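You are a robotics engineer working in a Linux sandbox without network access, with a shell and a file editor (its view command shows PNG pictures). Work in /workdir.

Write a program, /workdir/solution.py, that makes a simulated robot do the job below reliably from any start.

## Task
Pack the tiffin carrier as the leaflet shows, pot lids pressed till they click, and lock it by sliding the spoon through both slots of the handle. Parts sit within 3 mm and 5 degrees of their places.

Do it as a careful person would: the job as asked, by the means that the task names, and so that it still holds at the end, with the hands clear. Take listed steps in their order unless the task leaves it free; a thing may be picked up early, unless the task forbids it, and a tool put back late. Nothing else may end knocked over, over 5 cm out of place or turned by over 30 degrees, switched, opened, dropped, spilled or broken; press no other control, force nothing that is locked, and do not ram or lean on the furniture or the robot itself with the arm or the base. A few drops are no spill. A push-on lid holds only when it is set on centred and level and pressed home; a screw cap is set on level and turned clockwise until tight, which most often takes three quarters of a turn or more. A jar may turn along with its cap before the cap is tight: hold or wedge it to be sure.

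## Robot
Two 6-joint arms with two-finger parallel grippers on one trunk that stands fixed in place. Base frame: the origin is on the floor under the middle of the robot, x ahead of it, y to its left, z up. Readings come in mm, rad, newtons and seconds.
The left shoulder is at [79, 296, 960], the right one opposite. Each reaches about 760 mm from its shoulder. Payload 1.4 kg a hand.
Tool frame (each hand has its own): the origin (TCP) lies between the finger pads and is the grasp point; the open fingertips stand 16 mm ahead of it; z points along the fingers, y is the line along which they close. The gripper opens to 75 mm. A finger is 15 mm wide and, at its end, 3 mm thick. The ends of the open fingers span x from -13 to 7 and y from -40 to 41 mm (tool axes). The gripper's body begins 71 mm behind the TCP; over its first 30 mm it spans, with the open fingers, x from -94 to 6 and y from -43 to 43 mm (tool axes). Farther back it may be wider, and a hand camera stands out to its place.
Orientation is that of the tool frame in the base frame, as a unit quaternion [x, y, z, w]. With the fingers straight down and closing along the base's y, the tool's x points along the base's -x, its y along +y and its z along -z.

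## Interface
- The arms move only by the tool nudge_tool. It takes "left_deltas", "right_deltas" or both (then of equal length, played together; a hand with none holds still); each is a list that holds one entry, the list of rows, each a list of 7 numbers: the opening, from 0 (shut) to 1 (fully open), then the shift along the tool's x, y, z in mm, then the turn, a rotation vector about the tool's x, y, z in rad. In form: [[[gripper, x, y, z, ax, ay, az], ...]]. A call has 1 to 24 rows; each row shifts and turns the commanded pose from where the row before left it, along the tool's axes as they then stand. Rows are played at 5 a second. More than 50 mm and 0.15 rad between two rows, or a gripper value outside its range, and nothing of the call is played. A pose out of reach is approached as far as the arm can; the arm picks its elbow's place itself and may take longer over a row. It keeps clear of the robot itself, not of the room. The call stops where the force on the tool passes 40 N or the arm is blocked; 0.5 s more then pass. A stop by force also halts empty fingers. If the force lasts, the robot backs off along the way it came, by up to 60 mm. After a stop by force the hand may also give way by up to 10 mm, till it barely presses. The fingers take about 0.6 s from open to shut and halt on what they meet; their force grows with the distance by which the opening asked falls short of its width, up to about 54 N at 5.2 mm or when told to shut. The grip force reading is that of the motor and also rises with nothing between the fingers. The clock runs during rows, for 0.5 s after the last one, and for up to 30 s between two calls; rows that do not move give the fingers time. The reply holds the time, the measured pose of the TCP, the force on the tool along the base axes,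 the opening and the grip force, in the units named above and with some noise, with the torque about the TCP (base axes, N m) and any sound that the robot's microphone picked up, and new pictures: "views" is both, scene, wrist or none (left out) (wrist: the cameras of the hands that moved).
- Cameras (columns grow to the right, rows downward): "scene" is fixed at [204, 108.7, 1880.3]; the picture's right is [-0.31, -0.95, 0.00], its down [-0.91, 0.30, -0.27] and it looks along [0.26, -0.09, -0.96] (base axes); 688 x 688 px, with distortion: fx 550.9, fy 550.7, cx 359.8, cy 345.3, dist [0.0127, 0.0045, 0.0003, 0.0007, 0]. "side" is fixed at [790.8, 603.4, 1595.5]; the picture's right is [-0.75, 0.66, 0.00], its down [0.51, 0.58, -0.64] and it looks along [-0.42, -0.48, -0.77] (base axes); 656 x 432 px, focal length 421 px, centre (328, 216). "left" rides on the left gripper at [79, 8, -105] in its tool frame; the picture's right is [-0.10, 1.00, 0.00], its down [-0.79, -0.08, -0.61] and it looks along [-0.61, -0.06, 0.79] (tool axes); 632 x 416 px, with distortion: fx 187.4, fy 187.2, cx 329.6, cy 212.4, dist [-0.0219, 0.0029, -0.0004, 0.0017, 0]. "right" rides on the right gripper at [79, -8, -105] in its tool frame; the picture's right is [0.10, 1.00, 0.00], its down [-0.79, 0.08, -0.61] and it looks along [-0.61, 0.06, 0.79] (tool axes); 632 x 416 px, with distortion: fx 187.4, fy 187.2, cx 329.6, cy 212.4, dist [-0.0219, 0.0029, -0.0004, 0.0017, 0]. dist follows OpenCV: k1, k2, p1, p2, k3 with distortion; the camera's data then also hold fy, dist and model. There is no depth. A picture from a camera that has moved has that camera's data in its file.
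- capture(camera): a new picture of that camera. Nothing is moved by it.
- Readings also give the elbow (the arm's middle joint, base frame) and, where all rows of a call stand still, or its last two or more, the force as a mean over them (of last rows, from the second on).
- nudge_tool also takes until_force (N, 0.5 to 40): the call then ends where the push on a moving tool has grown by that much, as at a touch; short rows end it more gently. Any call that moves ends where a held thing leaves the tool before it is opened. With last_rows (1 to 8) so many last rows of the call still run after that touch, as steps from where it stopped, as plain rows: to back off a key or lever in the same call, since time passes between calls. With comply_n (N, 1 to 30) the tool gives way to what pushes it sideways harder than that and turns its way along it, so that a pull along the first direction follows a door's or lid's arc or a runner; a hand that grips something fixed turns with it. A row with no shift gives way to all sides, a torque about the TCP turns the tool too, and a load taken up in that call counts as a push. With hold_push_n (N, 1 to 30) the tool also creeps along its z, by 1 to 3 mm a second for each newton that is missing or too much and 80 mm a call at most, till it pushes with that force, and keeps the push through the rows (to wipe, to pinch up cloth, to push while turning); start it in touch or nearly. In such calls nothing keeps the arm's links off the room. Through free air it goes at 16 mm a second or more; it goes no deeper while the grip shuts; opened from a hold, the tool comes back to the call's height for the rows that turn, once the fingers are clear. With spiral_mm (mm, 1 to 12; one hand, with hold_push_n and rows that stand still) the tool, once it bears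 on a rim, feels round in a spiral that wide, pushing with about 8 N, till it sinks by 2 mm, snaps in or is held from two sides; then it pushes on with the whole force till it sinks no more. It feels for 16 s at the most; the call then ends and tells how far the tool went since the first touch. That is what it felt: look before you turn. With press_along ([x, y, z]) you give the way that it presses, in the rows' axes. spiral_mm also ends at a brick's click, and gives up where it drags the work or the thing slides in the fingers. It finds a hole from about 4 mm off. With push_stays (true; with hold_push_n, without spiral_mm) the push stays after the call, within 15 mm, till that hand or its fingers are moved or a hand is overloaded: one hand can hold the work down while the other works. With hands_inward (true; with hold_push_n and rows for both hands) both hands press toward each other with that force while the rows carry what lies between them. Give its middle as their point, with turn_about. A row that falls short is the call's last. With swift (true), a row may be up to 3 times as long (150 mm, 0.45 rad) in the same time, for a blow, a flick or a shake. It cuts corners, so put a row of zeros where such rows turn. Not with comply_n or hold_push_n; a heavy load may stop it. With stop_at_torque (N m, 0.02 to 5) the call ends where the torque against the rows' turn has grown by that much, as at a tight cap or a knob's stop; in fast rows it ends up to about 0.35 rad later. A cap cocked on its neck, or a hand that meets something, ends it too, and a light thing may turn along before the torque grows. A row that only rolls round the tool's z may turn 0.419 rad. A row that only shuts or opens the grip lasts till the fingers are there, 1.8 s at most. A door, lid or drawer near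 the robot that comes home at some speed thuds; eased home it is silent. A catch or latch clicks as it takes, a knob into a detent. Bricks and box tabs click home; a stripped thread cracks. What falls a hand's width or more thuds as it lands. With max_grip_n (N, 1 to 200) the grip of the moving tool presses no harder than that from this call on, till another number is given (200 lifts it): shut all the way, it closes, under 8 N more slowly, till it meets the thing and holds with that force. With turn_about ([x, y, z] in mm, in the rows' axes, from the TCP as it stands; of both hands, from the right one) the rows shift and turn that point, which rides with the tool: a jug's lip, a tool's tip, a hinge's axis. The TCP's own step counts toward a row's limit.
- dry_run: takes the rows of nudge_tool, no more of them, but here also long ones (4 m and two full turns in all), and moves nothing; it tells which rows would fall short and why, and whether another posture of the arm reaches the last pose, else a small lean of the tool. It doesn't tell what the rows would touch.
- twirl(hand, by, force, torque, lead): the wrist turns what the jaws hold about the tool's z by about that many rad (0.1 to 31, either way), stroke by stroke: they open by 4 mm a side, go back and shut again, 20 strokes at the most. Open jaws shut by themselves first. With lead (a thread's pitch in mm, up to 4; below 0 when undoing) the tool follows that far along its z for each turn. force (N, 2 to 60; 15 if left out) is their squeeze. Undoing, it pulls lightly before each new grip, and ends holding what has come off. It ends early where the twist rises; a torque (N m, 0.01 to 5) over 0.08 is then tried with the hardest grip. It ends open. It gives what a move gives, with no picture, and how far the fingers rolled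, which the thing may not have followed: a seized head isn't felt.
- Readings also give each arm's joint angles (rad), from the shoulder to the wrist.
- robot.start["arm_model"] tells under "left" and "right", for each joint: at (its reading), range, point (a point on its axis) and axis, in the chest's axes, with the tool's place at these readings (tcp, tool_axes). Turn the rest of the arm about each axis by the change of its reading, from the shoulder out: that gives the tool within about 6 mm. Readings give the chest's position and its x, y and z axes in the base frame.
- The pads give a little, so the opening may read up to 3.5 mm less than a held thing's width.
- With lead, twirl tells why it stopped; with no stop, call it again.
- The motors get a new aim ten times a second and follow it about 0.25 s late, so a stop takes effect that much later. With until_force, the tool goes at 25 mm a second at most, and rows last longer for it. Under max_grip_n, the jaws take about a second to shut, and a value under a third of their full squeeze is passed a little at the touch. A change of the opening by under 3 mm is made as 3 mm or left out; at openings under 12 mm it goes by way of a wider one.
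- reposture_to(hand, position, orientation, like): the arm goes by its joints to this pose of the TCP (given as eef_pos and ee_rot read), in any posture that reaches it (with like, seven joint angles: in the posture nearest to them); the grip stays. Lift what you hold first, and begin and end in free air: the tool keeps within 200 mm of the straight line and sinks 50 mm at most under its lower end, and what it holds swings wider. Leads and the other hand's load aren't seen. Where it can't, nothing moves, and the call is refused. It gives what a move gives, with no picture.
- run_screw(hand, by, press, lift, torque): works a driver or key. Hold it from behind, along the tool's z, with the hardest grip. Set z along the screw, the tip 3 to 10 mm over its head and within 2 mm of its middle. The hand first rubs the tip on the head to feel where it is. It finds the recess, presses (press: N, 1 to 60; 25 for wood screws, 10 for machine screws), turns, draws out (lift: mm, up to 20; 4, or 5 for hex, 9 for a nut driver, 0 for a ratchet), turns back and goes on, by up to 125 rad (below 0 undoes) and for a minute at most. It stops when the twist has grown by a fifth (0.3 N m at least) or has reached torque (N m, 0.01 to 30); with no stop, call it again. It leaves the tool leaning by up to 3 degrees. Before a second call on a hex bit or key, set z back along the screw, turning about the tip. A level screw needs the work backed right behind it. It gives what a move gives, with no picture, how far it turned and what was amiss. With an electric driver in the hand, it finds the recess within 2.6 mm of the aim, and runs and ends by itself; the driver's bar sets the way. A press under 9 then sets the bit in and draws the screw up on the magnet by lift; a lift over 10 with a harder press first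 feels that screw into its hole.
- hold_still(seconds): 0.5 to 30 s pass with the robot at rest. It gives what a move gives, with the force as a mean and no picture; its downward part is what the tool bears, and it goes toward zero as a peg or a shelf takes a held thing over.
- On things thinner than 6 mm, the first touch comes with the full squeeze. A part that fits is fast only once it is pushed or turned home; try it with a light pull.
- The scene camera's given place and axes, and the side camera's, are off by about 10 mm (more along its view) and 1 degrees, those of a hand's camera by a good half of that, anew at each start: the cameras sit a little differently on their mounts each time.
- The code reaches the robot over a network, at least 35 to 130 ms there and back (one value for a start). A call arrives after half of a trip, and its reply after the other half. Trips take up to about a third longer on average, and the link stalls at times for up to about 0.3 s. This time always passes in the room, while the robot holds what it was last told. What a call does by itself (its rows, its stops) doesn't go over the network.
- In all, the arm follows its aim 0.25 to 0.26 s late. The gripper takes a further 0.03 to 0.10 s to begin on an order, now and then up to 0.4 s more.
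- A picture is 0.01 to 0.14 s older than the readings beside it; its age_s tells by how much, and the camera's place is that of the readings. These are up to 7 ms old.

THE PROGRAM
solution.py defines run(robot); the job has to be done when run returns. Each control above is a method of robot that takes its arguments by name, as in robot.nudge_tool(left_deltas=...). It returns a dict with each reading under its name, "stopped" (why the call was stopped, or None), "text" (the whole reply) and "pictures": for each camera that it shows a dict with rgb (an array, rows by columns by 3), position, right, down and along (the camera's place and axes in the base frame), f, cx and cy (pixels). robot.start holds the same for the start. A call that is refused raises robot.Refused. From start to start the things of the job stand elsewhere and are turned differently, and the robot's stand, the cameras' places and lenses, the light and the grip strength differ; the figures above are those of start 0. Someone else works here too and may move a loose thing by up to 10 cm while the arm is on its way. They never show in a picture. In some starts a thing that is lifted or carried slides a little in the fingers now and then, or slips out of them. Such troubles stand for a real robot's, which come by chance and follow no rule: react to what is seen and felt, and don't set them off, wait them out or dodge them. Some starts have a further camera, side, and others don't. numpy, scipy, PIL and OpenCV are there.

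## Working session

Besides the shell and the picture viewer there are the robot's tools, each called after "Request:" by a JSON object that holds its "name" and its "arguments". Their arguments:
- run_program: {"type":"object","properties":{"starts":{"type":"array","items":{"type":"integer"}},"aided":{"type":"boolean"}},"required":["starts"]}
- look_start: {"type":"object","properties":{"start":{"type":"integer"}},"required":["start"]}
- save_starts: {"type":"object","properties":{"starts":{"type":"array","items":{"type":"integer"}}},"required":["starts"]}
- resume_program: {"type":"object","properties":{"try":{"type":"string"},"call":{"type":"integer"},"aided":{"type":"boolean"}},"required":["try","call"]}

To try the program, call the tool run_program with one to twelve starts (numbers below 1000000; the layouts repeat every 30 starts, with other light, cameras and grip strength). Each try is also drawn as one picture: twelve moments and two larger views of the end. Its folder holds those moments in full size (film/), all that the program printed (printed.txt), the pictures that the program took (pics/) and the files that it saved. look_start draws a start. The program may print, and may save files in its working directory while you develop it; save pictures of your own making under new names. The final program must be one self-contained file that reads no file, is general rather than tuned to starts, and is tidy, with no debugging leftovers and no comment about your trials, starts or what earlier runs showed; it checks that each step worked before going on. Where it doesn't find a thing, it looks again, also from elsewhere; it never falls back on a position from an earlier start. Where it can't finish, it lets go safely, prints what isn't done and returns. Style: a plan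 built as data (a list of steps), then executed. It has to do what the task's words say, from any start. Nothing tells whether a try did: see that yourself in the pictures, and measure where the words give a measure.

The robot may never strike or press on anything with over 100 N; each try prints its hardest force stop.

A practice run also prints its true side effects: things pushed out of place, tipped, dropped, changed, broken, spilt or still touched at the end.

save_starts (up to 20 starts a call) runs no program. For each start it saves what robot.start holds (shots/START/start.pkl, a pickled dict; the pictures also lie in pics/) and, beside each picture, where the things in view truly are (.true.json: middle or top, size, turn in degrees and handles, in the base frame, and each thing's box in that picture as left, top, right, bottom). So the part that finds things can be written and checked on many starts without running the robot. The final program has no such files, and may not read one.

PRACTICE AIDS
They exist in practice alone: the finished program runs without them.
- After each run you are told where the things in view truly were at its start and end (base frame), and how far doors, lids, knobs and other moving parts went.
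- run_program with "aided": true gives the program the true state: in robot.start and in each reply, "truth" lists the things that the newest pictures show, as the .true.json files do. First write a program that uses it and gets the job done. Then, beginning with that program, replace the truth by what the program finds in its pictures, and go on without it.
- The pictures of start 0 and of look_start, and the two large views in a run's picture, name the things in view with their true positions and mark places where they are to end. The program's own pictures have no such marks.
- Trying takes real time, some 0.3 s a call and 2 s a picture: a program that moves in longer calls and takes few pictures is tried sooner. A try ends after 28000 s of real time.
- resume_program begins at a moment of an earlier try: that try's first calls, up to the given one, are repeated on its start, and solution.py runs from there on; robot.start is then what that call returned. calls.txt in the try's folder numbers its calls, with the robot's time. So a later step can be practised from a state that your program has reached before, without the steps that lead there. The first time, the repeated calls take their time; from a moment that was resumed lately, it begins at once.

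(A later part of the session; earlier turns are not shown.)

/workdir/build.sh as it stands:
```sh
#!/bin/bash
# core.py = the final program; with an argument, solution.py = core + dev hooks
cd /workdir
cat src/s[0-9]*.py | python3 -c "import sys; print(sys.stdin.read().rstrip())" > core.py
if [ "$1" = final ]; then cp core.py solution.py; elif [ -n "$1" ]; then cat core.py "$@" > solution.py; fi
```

Request:
{"name": "run_program", "arguments": {"starts": [262,263,264,265,266,267,268]}}

```text
start 262: the program ran to its end; ended at 1085 s after 756 calls; force stops 0; side effects: none; picture: runs/045_start262/film.png
truly, at the start (base frame, mm): red tin middle [370.0, 395.0, 787.0], turned -90.0 degrees; chutney pot middle [320.0, -115.0, 776.0], turned 0.0 degrees; chutney pot middle [320.0, -185.0, 776.0], turned -90.0 degrees; chutney pot middle [320.0, -255.0, 776.0], turned -90.0 degrees; pitha roll middle [293.0, -340.0, 769.0], turned -90.0 degrees; cross divider middle [500.0, -140.0, 777.0], turned 0.0 degrees; orange laddoo middle [470.0, -267.0, 777.0], turned 0.0 degrees; white coconut laddoo middle [470.0, -337.0, 777.0], turned 0.0 degrees; green tin middle [530.0, 395.0, 787.0], turned -90.0 degrees; orange laddoo middle [540.0, -267.0, 777.0], turned 0.0 degrees; pitha roll middle [345.0, -340.0, 769.0], turned -90.0 degrees; pitha roll middle [397.0, -340.0, 769.0], turned -90.0 degrees; white coconut laddoo middle [540.0, -337.0, 777.0], turned 0.0 degrees; carrier lid middle [506.0, 228.0, 771.0], turned -3.0 degrees; carrier handle middle [360.0, 50.0, 798.0], turned -90.0 degrees; locking spoon middle [275.0, 28.0, 775.0], turned -90.0 degrees
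truly, at the end (base frame, mm): red tin middle [449.0, 40.0, 791.0], turned -107.0 degrees; chutney pot middle [425.0, 17.0, 784.0], turned 13.0 degrees; chutney pot middle [481.0, 30.0, 784.0], turned -40.0 degrees; chutney pot middle [442.0, 73.0, 784.0], turned -107.0 degrees; pitha roll middle [419.0, 47.0, 878.0], turned 73.0 degrees; cross divider middle [449.0, 39.0, 836.0], turned -17.0 degrees; orange laddoo middle [441.0, 5.0, 836.0], turned 63.0 degrees; white coconut laddoo middle [483.0, 29.0, 837.0], turned -27.0 degrees; green tin middle [450.0, 39.0, 842.0], turned -107.0 degrees; orange laddoo middle [462.0, 70.0, 836.0], turned 57.0 degrees; pitha roll middle [450.0, 38.0, 878.0], turned 73.0 degrees; pitha roll middle [483.0, 31.0, 879.0], turned 74.0 degrees; white coconut laddoo middle [417.0, 48.0, 835.0], turned -6.0 degrees; carrier lid middle [450.0, 39.0, 926.0], turned -60.0 degrees; carrier handle middle [448.0, 40.0, 968.0], turned 73.0 degrees; locking spoon middle [443.0, 22.0, 938.0], turned -107.0 degrees
solution.py:1720: RuntimeWarning: invalid value encountered in arcsin
  puts += np.interp(np.degrees(np.arcsin(np.abs(tools[..., 2, 1]))), *zip(*handling.slants)) + drop_cost
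pot: the left arm was stopped: stopped in row 4 (left hand): the held thing left the tool; the commanded pose is now the measured one
orange laddoo: the right arm was stopped: stopped in row 9 (right hand): the held thing left the tool; the commanded pose is now the measured one
handle: the frame is not where it was
The carrier is packed and locked.

start 263: the program ran to its end; ended at 813 s after 593 calls; force stops 0; side effects: none; picture: runs/045_start263/film.png
truly, at the start (base frame, mm): red tin middle [420.0, 245.0, 787.0], turned -90.0 degrees; chutney pot middle [370.0, -265.0, 776.0], turned 0.0 degrees; chutney pot middle [370.0, -335.0, 776.0], turned -90.0 degrees; chutney pot middle [370.0, -405.0, 776.0], turned -90.0 degrees; pitha roll middle [343.0, -490.0, 769.0], turned -90.0 degrees; cross divider middle [550.0, -290.0, 777.0], turned 0.0 degrees; orange laddoo middle [520.0, -417.0, 777.0], turned 0.0 degrees; white coconut laddoo middle [520.0, -487.0, 777.0], turned 0.0 degrees; green tin middle [580.0, 246.0, 787.0], turned -90.0 degrees; orange laddoo middle [590.0, -417.0, 777.0], turned 0.0 degrees; pitha roll middle [395.0, -490.0, 769.0], turned -90.0 degrees; pitha roll middle [447.0, -490.0, 769.0], turned -90.0 degrees; white coconut laddoo middle [590.0, -487.0, 777.0], turned 0.0 degrees; carrier lid middle [566.0, 103.0, 771.0], turned 0.0 degrees; carrier handle middle [410.0, -100.0, 798.0], turned -90.0 degrees; locking spoon middle [325.0, -122.0, 775.0], turned -90.0 degrees
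truly, at the end (base frame, mm): red tin middle [502.0, -98.0, 791.0], turned -106.0 degrees; chutney pot middle [478.0, -123.0, 784.0], turned 29.0 degrees; chutney pot middle [534.0, -108.0, 784.0], turned -40.0 degrees; chutney pot middle [495.0, -65.0, 784.0], turned -82.0 degrees; pitha roll middle [501.0, -99.0, 878.0], turned 74.0 degrees; cross divider middle [502.0, -100.0, 836.0], turned -16.0 degrees; orange laddoo middle [511.0, -65.0, 835.0], turned 115.0 degrees; white coconut laddoo middle [536.0, -109.0, 836.0], turned 14.0 degrees; green tin middle [502.0, -100.0, 842.0], turned -106.0 degrees; orange laddoo middle [494.0, -133.0, 837.0], turned 35.0 degrees; pitha roll middle [535.0, -107.0, 878.0], turned 74.0 degrees; pitha roll middle [468.0, -90.0, 878.0], turned 74.0 degrees; white coconut laddoo middle [469.0, -89.0, 836.0], turned 4.0 degrees; carrier lid middle [502.0, -98.0, 926.0], turned -25.0 degrees; carrier handle middle [500.0, -100.0, 968.0], turned -106.0 degrees; locking spoon middle [498.0, -116.0, 938.0], turned -106.0 degrees
The carrier is packed and locked.

start 264: the program ran to its end; ended at 819 s after 602 calls; force stops 0; side effects: none; picture: runs/045_start264/film.png
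truly, at the start (base frame, mm): red tin middle [470.0, 345.0, 787.0], turned -90.0 degrees; chutney pot middle [420.0, -165.0, 776.0], turned 0.0 degrees; chutney pot middle [420.0, -235.0, 776.0], turned -90.0 degrees; chutney pot middle [420.0, -305.0, 776.0], turned -90.0 degrees; pitha roll middle [393.0, -390.0, 769.0], turned -90.0 degrees; cross divider middle [600.0, -190.0, 777.0], turned 0.0 degrees; orange laddoo middle [570.0, -317.0, 777.0], turned 0.0 degrees; white coconut laddoo middle [570.0, -387.0, 777.0], turned 0.0 degrees; green tin middle [630.0, 345.0, 787.0], turned -90.0 degrees; orange laddoo middle [640.0, -317.0, 777.0], turned 0.0 degrees; pitha roll middle [445.0, -390.0, 769.0], turned -90.0 degrees; pitha roll middle [497.0, -390.0, 769.0], turned -90.0 degrees; white coconut laddoo middle [640.0, -387.0, 777.0], turned 0.0 degrees; carrier lid middle [601.0, 190.0, 771.0], turned 1.0 degrees; carrier handle middle [460.0, 0.0, 798.0], turned -90.0 degrees; locking spoon middle [375.0, -22.0, 775.0], turned -90.0 degrees
truly, at the end (base frame, mm): red tin middle [550.0, -14.0, 791.0], turned -100.0 degrees; chutney pot middle [528.0, -40.0, 784.0], turned -15.0 degrees; chutney pot middle [584.0, -20.0, 784.0], turned -171.0 degrees; chutney pot middle [539.0, 18.0, 784.0], turned -86.0 degrees; cross divider middle [550.0, -15.0, 836.0], turned -10.0 degrees; orange laddoo middle [556.0, 19.0, 835.0], turned 49.0 degrees; white coconut laddoo middle [585.0, -22.0, 836.0], turned 10.0 degrees; green tin middle [551.0, -15.0, 842.0], turned -100.0 degrees; orange laddoo middle [543.0, -46.0, 836.0], turned -33.0 degrees; pitha roll middle [584.0, -20.0, 878.0], turned 79.0 degrees; pitha roll middle [551.0, -14.0, 878.0], turned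 80.0 degrees; white coconut laddoo middle [516.0, -8.0, 835.0], turned -1.0 degrees; carrier lid middle [551.0, -15.0, 925.0], turned -15.0 degrees; carrier handle middle [549.0, -15.0, 968.0], turned -100.0 degrees; locking spoon middle [546.0, -31.0, 938.0], turned -100.0 degrees; yellow tin middle [551.0, -15.0, 892.0], turned -100.0 degrees
solution.py:1720: RuntimeWarning: invalid value encountered in arcsin
  puts += np.interp(np.degrees(np.arcsin(np.abs(tools[..., 2, 1]))), *zip(*handling.slants)) + drop_cost
The carrier is packed and locked.

start 265: the program ran to its end; ended at 804 s after 586 calls; force stops 0; side effects: none; picture: runs/045_start265/film.png
truly, at the start (base frame, mm): red tin middle [470.0, 295.0, 787.0], turned -90.0 degrees; chutney pot middle [420.0, -215.0, 776.0], turned 0.0 degrees; chutney pot middle [420.0, -285.0, 776.0], turned -90.0 degrees; chutney pot middle [420.0, -355.0, 776.0], turned -90.0 degrees; pitha roll middle [393.0, -440.0, 769.0], turned -90.0 degrees; cross divider middle [600.0, -240.0, 777.0], turned 0.0 degrees; orange laddoo middle [570.0, -367.0, 777.0], turned 0.0 degrees; white coconut laddoo middle [570.0, -437.0, 777.0], turned 0.0 degrees; green tin middle [631.0, 299.0, 787.0], turned -91.0 degrees; orange laddoo middle [640.0, -367.0, 777.0], turned 0.0 degrees; pitha roll middle [445.0, -440.0, 769.0], turned -90.0 degrees; pitha roll middle [497.0, -440.0, 769.0], turned -90.0 degrees; white coconut laddoo middle [640.0, -437.0, 777.0], turned 0.0 degrees; carrier lid middle [594.0, 153.0, 771.0], turned -6.0 degrees; carrier handle middle [460.0, -50.0, 798.0], turned -90.0 degrees; locking spoon middle [375.0, -72.0, 775.0], turned -90.0 degrees
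truly, at the end (base frame, mm): red tin middle [550.0, -62.0, 791.0], turned -106.0 degrees; chutney pot middle [526.0, -86.0, 784.0], turned -15.0 degrees; chutney pot middle [582.0, -71.0, 784.0], turned -166.0 degrees; chutney pot middle [542.0, -30.0, 784.0], turned -100.0 degrees; pitha roll middle [518.0, -54.0, 878.0], turned 74.0 degrees; cross divider middle [550.0, -62.0, 836.0], turned -16.0 degrees; orange laddoo middle [559.0, -29.0, 835.0], turned 54.0 degrees; white coconut laddoo middle [583.0, -72.0, 835.0], turned 4.0 degrees; green tin middle [550.0, -63.0, 842.0], turned -106.0 degrees; orange laddoo middle [541.0, -97.0, 836.0], turned -35.0 degrees; pitha roll middle [582.0, -71.0, 878.0], turned 74.0 degrees; pitha roll middle [549.0, -62.0, 878.0], turned 74.0 degrees; white coconut laddoo middle [516.0, -53.0, 836.0], turned -6.0 degrees; carrier lid middle [551.0, -62.0, 925.0], turned -32.0 degrees; carrier handle middle [549.0, -63.0, 968.0], turned -106.0 degrees; locking spoon middle [545.0, -81.0, 938.0], turned -106.0 degrees
solution.py:1720: RuntimeWarning: invalid value encountered in arcsin
  puts += np.interp(np.degrees(np.arcsin(np.abs(tools[..., 2, 1]))), *zip(*handling.slants)) + drop_cost
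The carrier is packed and locked.

start 266: the program ran to its end; ended at 810 s after 563 calls; force stops 0; side effects: none; picture: runs/045_start266/film.png
truly, at the start (base frame, mm): red tin middle [420.0, 295.0, 787.0], turned -90.0 degrees; chutney pot middle [370.0, -215.0, 776.0], turned 0.0 degrees; chutney pot middle [370.0, -285.0, 776.0], turned -90.0 degrees; chutney pot middle [370.0, -355.0, 776.0], turned -90.0 degrees; pitha roll middle [343.0, -440.0, 769.0], turned -90.0 degrees; cross divider middle [550.0, -240.0, 777.0], turned 0.0 degrees; orange laddoo middle [520.0, -367.0, 777.0], turned 0.0 degrees; white coconut laddoo middle [520.0, -437.0, 777.0], turned 0.0 degrees; green tin middle [580.0, 298.0, 787.0], turned -90.0 degrees; orange laddoo middle [590.0, -367.0, 777.0], turned 0.0 degrees; pitha roll middle [395.0, -440.0, 769.0], turned -90.0 degrees; pitha roll middle [447.0, -440.0, 769.0], turned -90.0 degrees; white coconut laddoo middle [590.0, -437.0, 777.0], turned 0.0 degrees; carrier lid middle [560.0, 157.0, 771.0], turned -3.0 degrees; carrier handle middle [410.0, -50.0, 798.0], turned -90.0 degrees; locking spoon middle [325.0, -72.0, 775.0], turned -90.0 degrees
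truly, at the end (base frame, mm): red tin middle [502.0, -63.0, 791.0], turned -103.0 degrees; chutney pot middle [493.0, -31.0, 784.0], turned 8.0 degrees; chutney pot middle [480.0, -88.0, 784.0], turned -67.0 degrees; chutney pot middle [535.0, -70.0, 784.0], turned -21.0 degrees; pitha roll middle [501.0, -62.0, 878.0], turned 77.0 degrees; cross divider middle [504.0, -65.0, 836.0], turned -13.0 degrees; orange laddoo middle [510.0, -30.0, 835.0], turned 128.0 degrees; white coconut laddoo middle [536.0, -72.0, 836.0], turned -2.0 degrees; green tin middle [502.0, -64.0, 842.0], turned -103.0 degrees; orange laddoo middle [495.0, -100.0, 837.0], turned 27.0 degrees; pitha roll middle [535.0, -69.0, 878.0], turned 77.0 degrees; pitha roll middle [469.0, -56.0, 878.0], turned 77.0 degrees; white coconut laddoo middle [467.0, -56.0, 836.0], turned -2.0 degrees; carrier lid middle [503.0, -63.0, 926.0], turned -31.0 degrees; carrier handle middle [501.0, -63.0, 968.0], turned -103.0 degrees; locking spoon middle [498.0, -81.0, 938.0], turned -103.0 degrees
solution.py:1720: RuntimeWarning: invalid value encountered in arcsin
  puts += np.interp(np.degrees(np.arcsin(np.abs(tools[..., 2, 1]))), *zip(*handling.slants)) + drop_cost
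The carrier is packed and locked.

start 267: the program ran to its end; ended at 982 s after 674 calls; force stops 0; side effects: none; picture: runs/045_start267/film.png
truly, at the start (base frame, mm): red tin middle [420.0, 395.0, 787.0], turned -90.0 degrees; chutney pot middle [370.0, -115.0, 776.0], turned 0.0 degrees; chutney pot middle [370.0, -185.0, 776.0], turned -90.0 degrees; chutney pot middle [370.0, -255.0, 776.0], turned -90.0 degrees; pitha roll middle [343.0, -340.0, 769.0], turned -90.0 degrees; cross divider middle [550.0, -140.0, 777.0], turned 0.0 degrees; orange laddoo middle [520.0, -267.0, 777.0], turned 0.0 degrees; white coconut laddoo middle [520.0, -337.0, 777.0], turned 0.0 degrees; green tin middle [580.0, 395.0, 787.0], turned -90.0 degrees; orange laddoo middle [590.0, -267.0, 777.0], turned 0.0 degrees; pitha roll middle [395.0, -340.0, 769.0], turned -90.0 degrees; pitha roll middle [447.0, -340.0, 769.0], turned -90.0 degrees; white coconut laddoo middle [590.0, -337.0, 777.0], turned 0.0 degrees; carrier lid middle [559.0, 252.0, 771.0], turned 2.0 degrees; carrier handle middle [410.0, 50.0, 798.0], turned -90.0 degrees; locking spoon middle [325.0, 28.0, 775.0], turned -90.0 degrees
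truly, at the end (base frame, mm): red tin middle [496.0, 29.0, 791.0], turned -102.0 degrees; chutney pot middle [474.0, 4.0, 784.0], turned -13.0 degrees; chutney pot middle [530.0, 23.0, 784.0], turned -43.0 degrees; chutney pot middle [486.0, 61.0, 784.0], turned -87.0 degrees; pitha roll middle [463.0, 33.0, 878.0], turned 79.0 degrees; cross divider middle [496.0, 29.0, 836.0], turned -12.0 degrees; orange laddoo middle [503.0, 62.0, 835.0], turned 68.0 degrees; white coconut laddoo middle [531.0, 21.0, 836.0], turned -13.0 degrees; green tin middle [496.0, 28.0, 842.0], turned -101.0 degrees; orange laddoo middle [491.0, -7.0, 837.0], turned 29.0 degrees; pitha roll middle [497.0, 27.0, 878.0], turned 78.0 degrees; pitha roll middle [529.0, 22.0, 878.0], turned 78.0 degrees; white coconut laddoo middle [463.0, 36.0, 836.0], turned -22.0 degrees; carrier lid middle [497.0, 27.0, 926.0], turned -25.0 degrees; carrier handle middle [496.0, 27.0, 968.0], turned 79.0 degrees; locking spoon middle [494.0, 13.0, 938.0], turned -102.0 degrees
solution.py:1720: RuntimeWarning: invalid value encountered in arcsin
  puts += np.interp(np.degrees(np.arcsin(np.abs(tools[..., 2, 1]))), *zip(*handling.slants)) + drop_cost
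pot lid: the fingers missed the pot lid
The carrier is packed and locked.

start 268: the program ran to its end; ended at 917 s after 648 calls; force stops 0; side effects: none; picture: runs/045_start268/film.png
truly, at the start (base frame, mm): red tin middle [470.0, 345.0, 787.0], turned -90.0 degrees; chutney pot middle [420.0, -165.0, 776.0], turned 0.0 degrees; chutney pot middle [420.0, -235.0, 776.0], turned -90.0 degrees; chutney pot middle [420.0, -305.0, 776.0], turned -90.0 degrees; pitha roll middle [393.0, -390.0, 769.0], turned -90.0 degrees; cross divider middle [600.0, -190.0, 777.0], turned 0.0 degrees; orange laddoo middle [570.0, -317.0, 777.0], turned 0.0 degrees; white coconut laddoo middle [570.0, -387.0, 777.0], turned 0.0 degrees; green tin middle [630.0, 345.0, 787.0], turned -90.0 degrees; orange laddoo middle [640.0, -317.0, 777.0], turned 0.0 degrees; pitha roll middle [445.0, -390.0, 769.0], turned -90.0 degrees; pitha roll middle [497.0, -390.0, 769.0], turned -90.0 degrees; white coconut laddoo middle [640.0, -387.0, 777.0], turned 0.0 degrees; carrier lid middle [591.0, 204.0, 771.0], turned -4.0 degrees; carrier handle middle [460.0, 0.0, 798.0], turned -90.0 degrees; locking spoon middle [375.0, -22.0, 775.0], turned -90.0 degrees
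truly, at the end (base frame, mm): red tin middle [550.0, -12.0, 791.0], turned -103.0 degrees; chutney pot middle [528.0, -36.0, 784.0], turned -24.0 degrees; chutney pot middle [584.0, -20.0, 784.0], turned -59.0 degrees; chutney pot middle [541.0, 20.0, 784.0], turned -107.0 degrees; pitha roll middle [517.0, -6.0, 878.0], turned 77.0 degrees; cross divider middle [552.0, -12.0, 836.0], turned -13.0 degrees; orange laddoo middle [559.0, 20.0, 836.0], turned 65.0 degrees; white coconut laddoo middle [584.0, -22.0, 837.0], turned 4.0 degrees; green tin middle [551.0, -13.0, 842.0], turned -104.0 degrees; orange laddoo middle [541.0, -46.0, 836.0], turned -25.0 degrees; pitha roll middle [550.0, -12.0, 878.0], turned 77.0 degrees; pitha roll middle [584.0, -22.0, 879.0], turned 79.0 degrees; white coconut laddoo middle [517.0, -5.0, 835.0], turned -3.0 degrees; carrier lid middle [549.0, -13.0, 926.0], turned -33.0 degrees; carrier handle middle [550.0, -12.0, 968.0], turned -103.0 degrees; locking spoon middle [547.0, -29.0, 938.0], turned -103.0 degrees
solution.py:1720: RuntimeWarning: invalid value encountered in arcsin
  puts += np.interp(np.degrees(np.arcsin(np.abs(tools[..., 2, 1]))), *zip(*handling.slants)) + drop_cost
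pot: the right arm was stopped: stopped in row 4 (right hand): the held thing left the tool; the commanded pose is now the measured one
white laddoo: the white laddoo is not where it was
white laddoo: the right arm was stopped: stopped in row 4 (right hand): the held thing left the tool; the commanded pose is now the measured one
The carrier is packed and locked.
```

```bash
cd /workdir; python3 judge.py <<'E'
262|449 40 -107|450 39 -107|425 17 481 30 442 73|449 39 -17|441 5 483 29 462 70 417 48|419 47 73 450 38 73 483 31 74|450 39|448 40 73|443 22 -107
263|502 -98 -106|502 -100 -106|478 -123 534 -108 495 -65|502 -100 -16|511 -65 536 -109 494 -133 469 -89|501 -99 74 535 -107 74 468 -90 74|502 -98|500 -100 -106|498 -116 -106
264|550 -14 -100|551 -15 -100|528 -40 584 -20 539 18|550 -15 -10|556 19 585 -22 543 -46 516 -8|584 -20 79 551 -14 80|551 -15|549 -15 -100|546 -31 -100
265|550 -62 -106|550 -63 -106|526 -86 582 -71 542 -30|550 -62 -16|559 -29 583 -72 541 -97 516 -53|518 -54 74 582 -71 74 549 -62 74|551 -62|549 -63 -106|545 -81 -106
266|502 -63 -103|502 -64 -103|493 -31 480 -88 535 -70|504 -65 -13|510 -30 536 -72 495 -100 467 -56|501 -62 77 535 -69 77 469 -56 77|503 -63|501 -63 -103|498 -81 -103
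267|496 29 -102|496 28 -101|474 4 530 23 486 61|496 29 -12|503 62 531 21 491 -7 463 36|463 33 79 497 27 78 529 22 78|497 27|496 27 79|494 13 -102
268|550 -12 -103|551 -13 -104|528 -36 584 -20 541 20|552 -12 -13|559 20 584 -22 541 -46 517 -5|517 -6 77 550 -12 77 584 -22 79|549 -13|550 -12 -103|547 -29 -103
E
cat judge.py; sed -n 1708,1726p solution.py; grep -n "arcsin\|arccos" solution.py; ls runs/045_start262 runs/045_start262/film
```

```text
262 green 1.4/0 pots 0.9 0.5 0.7 div 1.0/0 lad 1.3 0.5 3.0 1.3 rolls 2.5/0 1.0/0 2.0/1 lid 0.0 handle 1.6/0 spoon 2.6/0
263 green 2.0/0 pots 1.5 0.9 1.2 div 0.0/0 lad 1.5 0.7 1.8 1.5 rolls 1.0/0 1.4/0 1.4/0 lid 2.0 handle 2.2/0 spoon 1.4/0
264 green 1.4/0 pots 0.2 0.5 0.6 div 1.0/0 lad 1.2 1.0 4.0 1.1 rolls 1.0/-1 1.0/0 lid 0.0 handle 1.6/0 spoon 1.7/0
265 green 1.0/0 pots 0.6 0.8 1.0 div 1.0/0 lad 0.7 0.9 0.7 0.5 rolls 0.9/0 1.5/0 1.6/0 lid 1.4 handle 1.1/0 spoon 2.9/0
266 green 1.0/0 pots 1.1 1.2 0.7 div 2.2/0 lad 0.2 0.2 2.1 0.9 rolls 2.1/0 2.2/0 0.4/0 lid 1.4 handle 1.1/0 spoon 1.7/0
267 green 1.0/1 pots 0.8 1.3 0.6 div 1.0/-1 lad 0.5 0.7 1.8 1.9 rolls 1.0/0 0.7/-1 1.3/-1 lid 1.4 handle 1.5/0 spoon 1.3/0
268 green 1.4/-1 pots 1.5 0.9 1.1 div 1.4/1 lad 1.1 1.1 1.8 0.5 rolls 1.2/1 1.0/1 1.3/3 lid 2.0 handle 0.7/0 spoon 0.7/0
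# start | red x y yaw | green x y yaw | pots | divider x y yaw | laddoos | rolls (x y yaw) | lid | handle x y yaw | spoon x y yaw
import sys,numpy as np
def R(a): a=np.radians(a); return np.array([[np.cos(a),-np.sin(a)],[np.sin(a),np.cos(a)]])
def wrap(a,m): return (a+m/2)%m-m/2
for l in sys.stdin:
    if not l.strip(): continue
    s,red,gr,pots,div,lad,rolls,lid,han,sp=[np.array(x.split(),float) for x in l.split('|')]
    def off(base,p,goals): q=(p[:2]-base[:2])@R(base[2]+90); return min(np.linalg.norm(q-g) for g in np.array(goals,float))
    seats=[R(a)@[34,0] for a in (0,120,240)]; ye=np.r_[(lid[:2]+gr[:2])/2,gr[2]]; fr=np.r_[(red[:2]+gr[:2])/2,(red[2]+gr[2])/2]
    f=lambda xs:' '.join('%.1f'%x for x in xs)
    print(int(s[0]),'green %.1f/%d'%(off(red,gr,[(0,0)]),wrap(gr[2]-red[2],180)),'pots',f(off(red,p,seats) for p in pots.reshape(-1,2)),'div %.1f/%d'%(off(gr,div,[(0,0)]),wrap(div[2]-gr[2],90)),
      'lad',f(off(gr,p,[(35,0),(-35,0),(0,35),(0,-35)]) for p in lad.reshape(-1,2)),'rolls',' '.join('%.1f/%d'%(off(ye,p,[(34,0),(0,0),(-34,0)]),wrap(p[2]-gr[2],180)) for p in rolls.reshape(-1,3)),
      'lid %.1f'%off(gr,lid,[(0,0)]),'handle %.1f/%d'%(off(fr,han,[(0,0)]),wrap(han[2]-fr[2],180)),'spoon %.1f/%d'%(off(fr,sp,[(0,-16.3)]),wrap(sp[2]-fr[2],180)))
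            for part in parts:
                tools = part.pose @ turns[:, None] @ handling.grips
                paths = [tools, drawn_back(tools, 25), drawn_back(tools, self.HOVER), moved(tools, handling.lift * Z)]
                picks.append(strain(arm, np.stack(paths, 2), handling.width + handling.spare, world.solids(), 4))
            if not np.isfinite(picks).any():
                continue
            for drop, drop_cost in handling.drops if step.base else [(0, 0)]:
                put_turns = np.array([way @ tilt for way in turns for tilt in handling.tilts if drop <= self.LOW_DROP or tilt_of(tilt) < 1])
                tools = goal @ put_turns[:, None] @ handling.grips
                low = moved(tools, (drop - 4 * step.clicks) * Z)
                paths = [low, drawn_back(low, 30)] + [moved(tools, np.maximum(offset, (-np.inf, -np.inf, drop))) for offset in offsets]
                puts = strain(arm, np.stack(paths, 2), handling.width + handling.release, world.solids(parts[0]), 2, reserve)
                puts += np.interp(np.degrees(np.arcsin(np.abs(tools[..., 2, 1]))), *zip(*handling.slants)) + drop_cost
                puts += handling.costs + whim * self.random.random(puts.shape[1])
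                for part, pick in zip(parts, picks):
                    k = np.argmin(pick.min(0) + puts.min(0))
                    ways.append(Way(pick[:, k].min() + puts[:, k].min(), arm, part, part.pose @ turns[pick[:, k].argmin()],
                                    handling.grips[k], put_turns[puts[:, k].argmin()], drop))
        way = min(ways, key=lambda way: way.cost, default=None)
78:    return np.degrees(np.arccos(np.clip(frame[2, 2], -1, 1)))
681:        first = np.arctan2(rise, reach) + np.arccos(np.clip((upper ** 2 + span ** 2 - fore ** 2) / (2 * upper * span), -1, 1))
686:                  np.arcsin(np.clip(dot(z, side), -1, 1)), np.arctan2(dot(np.cross(x, bend_axis), z), -dot(x, bend_axis))]
1510:        costs = np.linalg.norm(spans, axis=-1) + 60 * np.arccos(np.clip(cosine, -1, 1)) + 50
1720:                puts += np.interp(np.degrees(np.arcsin(np.abs(tools[..., 2, 1]))), *zip(*handling.slants)) + drop_cost
runs/045_start262:
calls.txt
film
film.png
pics
printed.txt
solution.py

runs/045_start262/film:
00_0s.png
01_66s.png
02_90s.png
03_159s.png
04_228s.png
05_279s.png
06_388s.png
07_479s.png
08_649s.png
09_885s.png
10_963s.png
11_1085s.png
```

View /workdir/runs/045_start262/film.png

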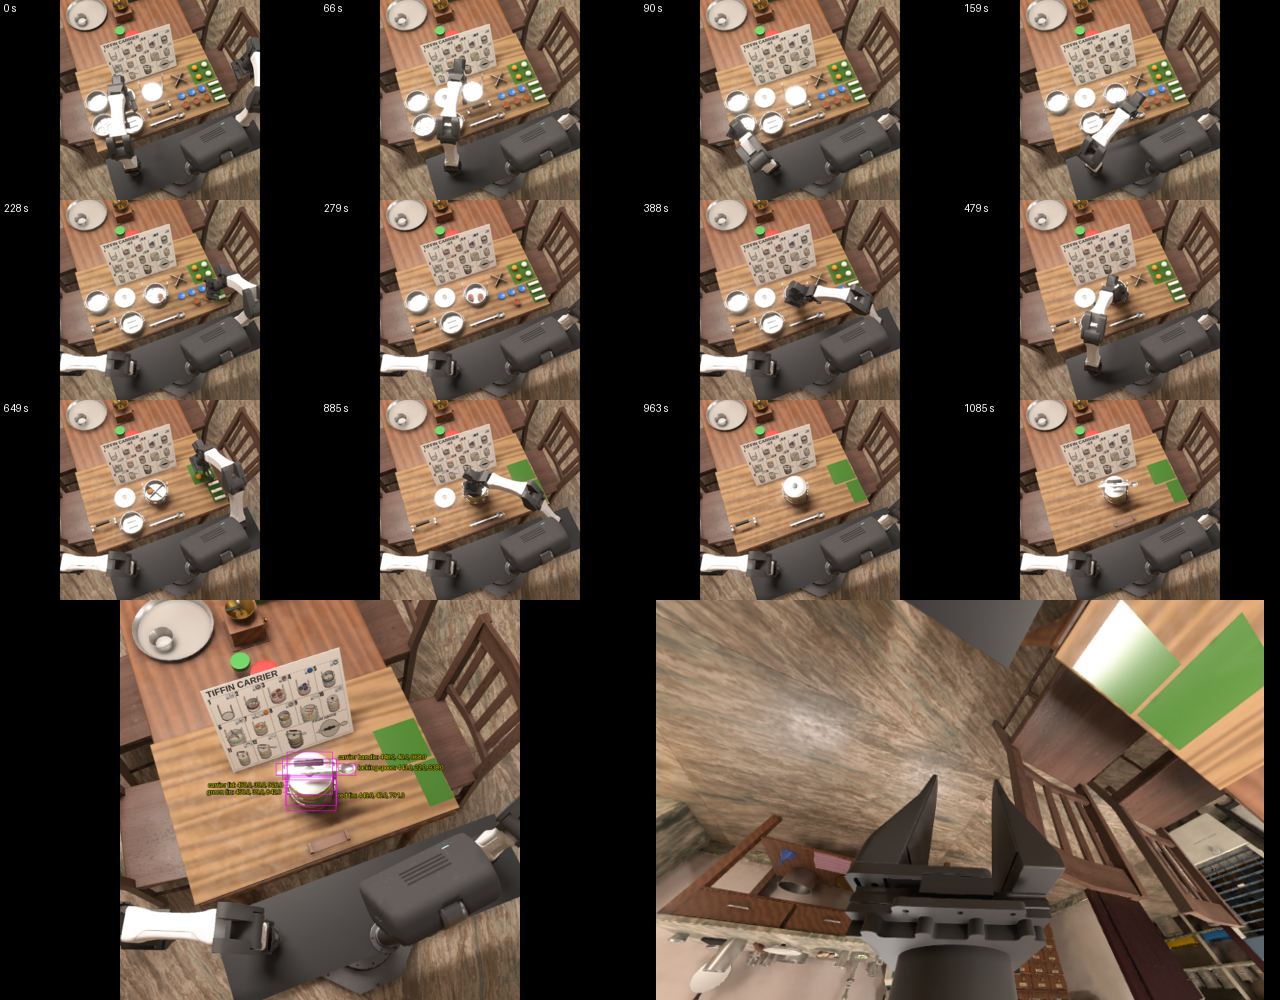

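```bash
cd /workdir; export OMP_NUM_THREADS=1; sed -i 's/np.arcsin(np.abs(tools\[..., 2, 1\]))/np.arcsin(np.abs(tools[..., 2, 1]).clip(0, 1))/' src/s9_job.py; ./build.sh final; diff final_045.py solution.py; python3 -c "import solution"; cp solution.py final_046.py
```

```text
1720c1720
<                 puts += np.interp(np.degrees(np.arcsin(np.abs(tools[..., 2, 1]))), *zip(*handling.slants)) + drop_cost
---
>                 puts += np.interp(np.degrees(np.arcsin(np.abs(tools[..., 2, 1]).clip(0, 1))), *zip(*handling.slants)) + drop_cost
```

Request:
{"name": "run_program", "arguments": {"starts": [269,274]}}

```text
start 269: the program ran to its end; ended at 829 s after 617 calls; force stops 0; side effects: none; picture: runs/046_start269/film.png
truly, at the start (base frame, mm): red tin middle [470.0, 345.0, 787.0], turned -90.0 degrees; chutney pot middle [420.0, -165.0, 776.0], turned 0.0 degrees; chutney pot middle [420.0, -235.0, 776.0], turned -90.0 degrees; chutney pot middle [420.0, -305.0, 776.0], turned -90.0 degrees; pitha roll middle [393.0, -390.0, 769.0], turned -90.0 degrees; cross divider middle [600.0, -190.0, 777.0], turned 0.0 degrees; orange laddoo middle [570.0, -317.0, 777.0], turned 0.0 degrees; white coconut laddoo middle [570.0, -387.0, 777.0], turned 0.0 degrees; green tin middle [630.0, 345.0, 787.0], turned -90.0 degrees; orange laddoo middle [640.0, -317.0, 777.0], turned 0.0 degrees; pitha roll middle [445.0, -390.0, 769.0], turned -90.0 degrees; pitha roll middle [497.0, -390.0, 769.0], turned -90.0 degrees; white coconut laddoo middle [640.0, -387.0, 777.0], turned 0.0 degrees; carrier lid middle [611.0, 190.0, 771.0], turned -6.0 degrees; carrier handle middle [460.0, 0.0, 798.0], turned -90.0 degrees; locking spoon middle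 [375.0, -22.0, 775.0], turned -90.0 degrees
truly, at the end (base frame, mm): red tin middle [549.0, -11.0, 791.0], turned -104.0 degrees; chutney pot middle [526.0, -35.0, 784.0], turned -26.0 degrees; chutney pot middle [583.0, -19.0, 784.0], turned -150.0 degrees; chutney pot middle [541.0, 21.0, 784.0], turned -108.0 degrees; pitha roll middle [550.0, -8.0, 878.0], turned 77.0 degrees; cross divider middle [552.0, -11.0, 836.0], turned -14.0 degrees; orange laddoo middle [558.0, 23.0, 836.0], turned 46.0 degrees; white coconut laddoo middle [584.0, -17.0, 837.0], turned 7.0 degrees; green tin middle [550.0, -10.0, 842.0], turned -104.0 degrees; orange laddoo middle [542.0, -44.0, 836.0], turned -43.0 degrees; pitha roll middle [516.0, -2.0, 878.0], turned 77.0 degrees; pitha roll middle [581.0, -16.0, 879.0], turned 79.0 degrees; white coconut laddoo middle [516.0, -1.0, 835.0], turned -3.0 degrees; carrier lid middle [548.0, -9.0, 926.0], turned -29.0 degrees; carrier handle middle [549.0, -10.0, 968.0], turned -104.0 degrees; locking spoon middle [545.0, -26.0, 938.0], turned -104.0 degrees
roll: the roll is not where it was
The carrier is packed and locked.

start 274: the program ran to its end; ended at 836 s after 604 calls; force stops 0; side effects: none; picture: runs/046_start274/film.png
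truly, at the start (base frame, mm): red tin middle [420.0, 245.0, 787.0], turned -90.0 degrees; chutney pot middle [370.0, -265.0, 776.0], turned 0.0 degrees; chutney pot middle [370.0, -335.0, 776.0], turned -90.0 degrees; chutney pot middle [370.0, -405.0, 776.0], turned -90.0 degrees; pitha roll middle [343.0, -490.0, 769.0], turned -90.0 degrees; cross divider middle [550.0, -290.0, 777.0], turned 0.0 degrees; orange laddoo middle [520.0, -417.0, 777.0], turned 0.0 degrees; white coconut laddoo middle [520.0, -487.0, 777.0], turned 0.0 degrees; green tin middle [580.0, 245.0, 787.0], turned -90.0 degrees; orange laddoo middle [590.0, -417.0, 777.0], turned 0.0 degrees; pitha roll middle [395.0, -490.0, 769.0], turned -90.0 degrees; pitha roll middle [447.0, -490.0, 769.0], turned -90.0 degrees; white coconut laddoo middle [590.0, -487.0, 777.0], turned 0.0 degrees; carrier lid middle [545.0, 75.0, 771.0], turned 0.0 degrees; carrier handle middle [410.0, -100.0, 798.0], turned -90.0 degrees; locking spoon middle [325.0, -122.0, 775.0], turned -90.0 degrees
truly, at the end (base frame, mm): red tin middle [514.0, -127.0, 791.0], turned -113.0 degrees; chutney pot middle [487.0, -148.0, 784.0], turned 22.0 degrees; chutney pot middle [545.0, -140.0, 784.0], turned -46.0 degrees; chutney pot middle [510.0, -94.0, 784.0], turned -92.0 degrees; pitha roll middle [514.0, -129.0, 878.0], turned 67.0 degrees; cross divider middle [514.0, -128.0, 836.0], turned -25.0 degrees; orange laddoo middle [527.0, -95.0, 835.0], turned 55.0 degrees; white coconut laddoo middle [545.0, -144.0, 836.0], turned -5.0 degrees; green tin middle [513.0, -128.0, 842.0], turned -114.0 degrees; orange laddoo middle [499.0, -160.0, 837.0], turned -106.0 degrees; pitha roll middle [545.0, -142.0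, 878.0], turned 68.0 degrees; pitha roll middle [482.0, -115.0, 878.0], turned 67.0 degrees; white coconut laddoo middle [482.0, -113.0, 836.0], turned -8.0 degrees; carrier lid middle [513.0, -128.0, 926.0], turned 36.0 degrees; carrier handle middle [514.0, -128.0, 968.0], turned -112.0 degrees; locking spoon middle [507.0, -145.0, 938.0], turned -113.0 degrees
carrier lid: the right arm was stopped: stopped in row 4 (right hand): the held thing left the tool; the commanded pose is now the measured one
The carrier is packed and locked.
```

```bash
cd /workdir; cmp solution.py runs/046_start274/solution.py && echo "same file as last run"; python3 judge.py <<'E'
269|549 -11 -104|550 -10 -104|526 -35 583 -19 541 21|552 -11 -14|558 23 584 -17 542 -44 516 -1|550 -8 77 516 -2 77 581 -16 79|548 -9|549 -10 -104|545 -26 -104
274|514 -127 -113|513 -128 -114|487 -148 545 -140 510 -94|514 -128 -25|527 -95 545 -144 499 -160 482 -113|514 -129 67 545 -142 68 482 -115 67|513 -128|514 -128 -112|507 -145 -113
E
```

```text
same file as last run
269 green 1.4/0 pots 0.8 1.0 1.5 div 2.2/0 lad 1.1 1.5 0.5 0.5 rolls 1.8/1 0.7/1 2.0/3 lid 2.2 handle 0.7/0 spoon 0.6/0
274 green 1.4/-1 pots 0.6 0.4 0.8 div 1.0/-1 lad 1.1 1.8 0.2 1.2 rolls 1.4/1 1.0/2 0.8/1 lid 0.0 handle 0.7/1 spoon 2.6/0
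```

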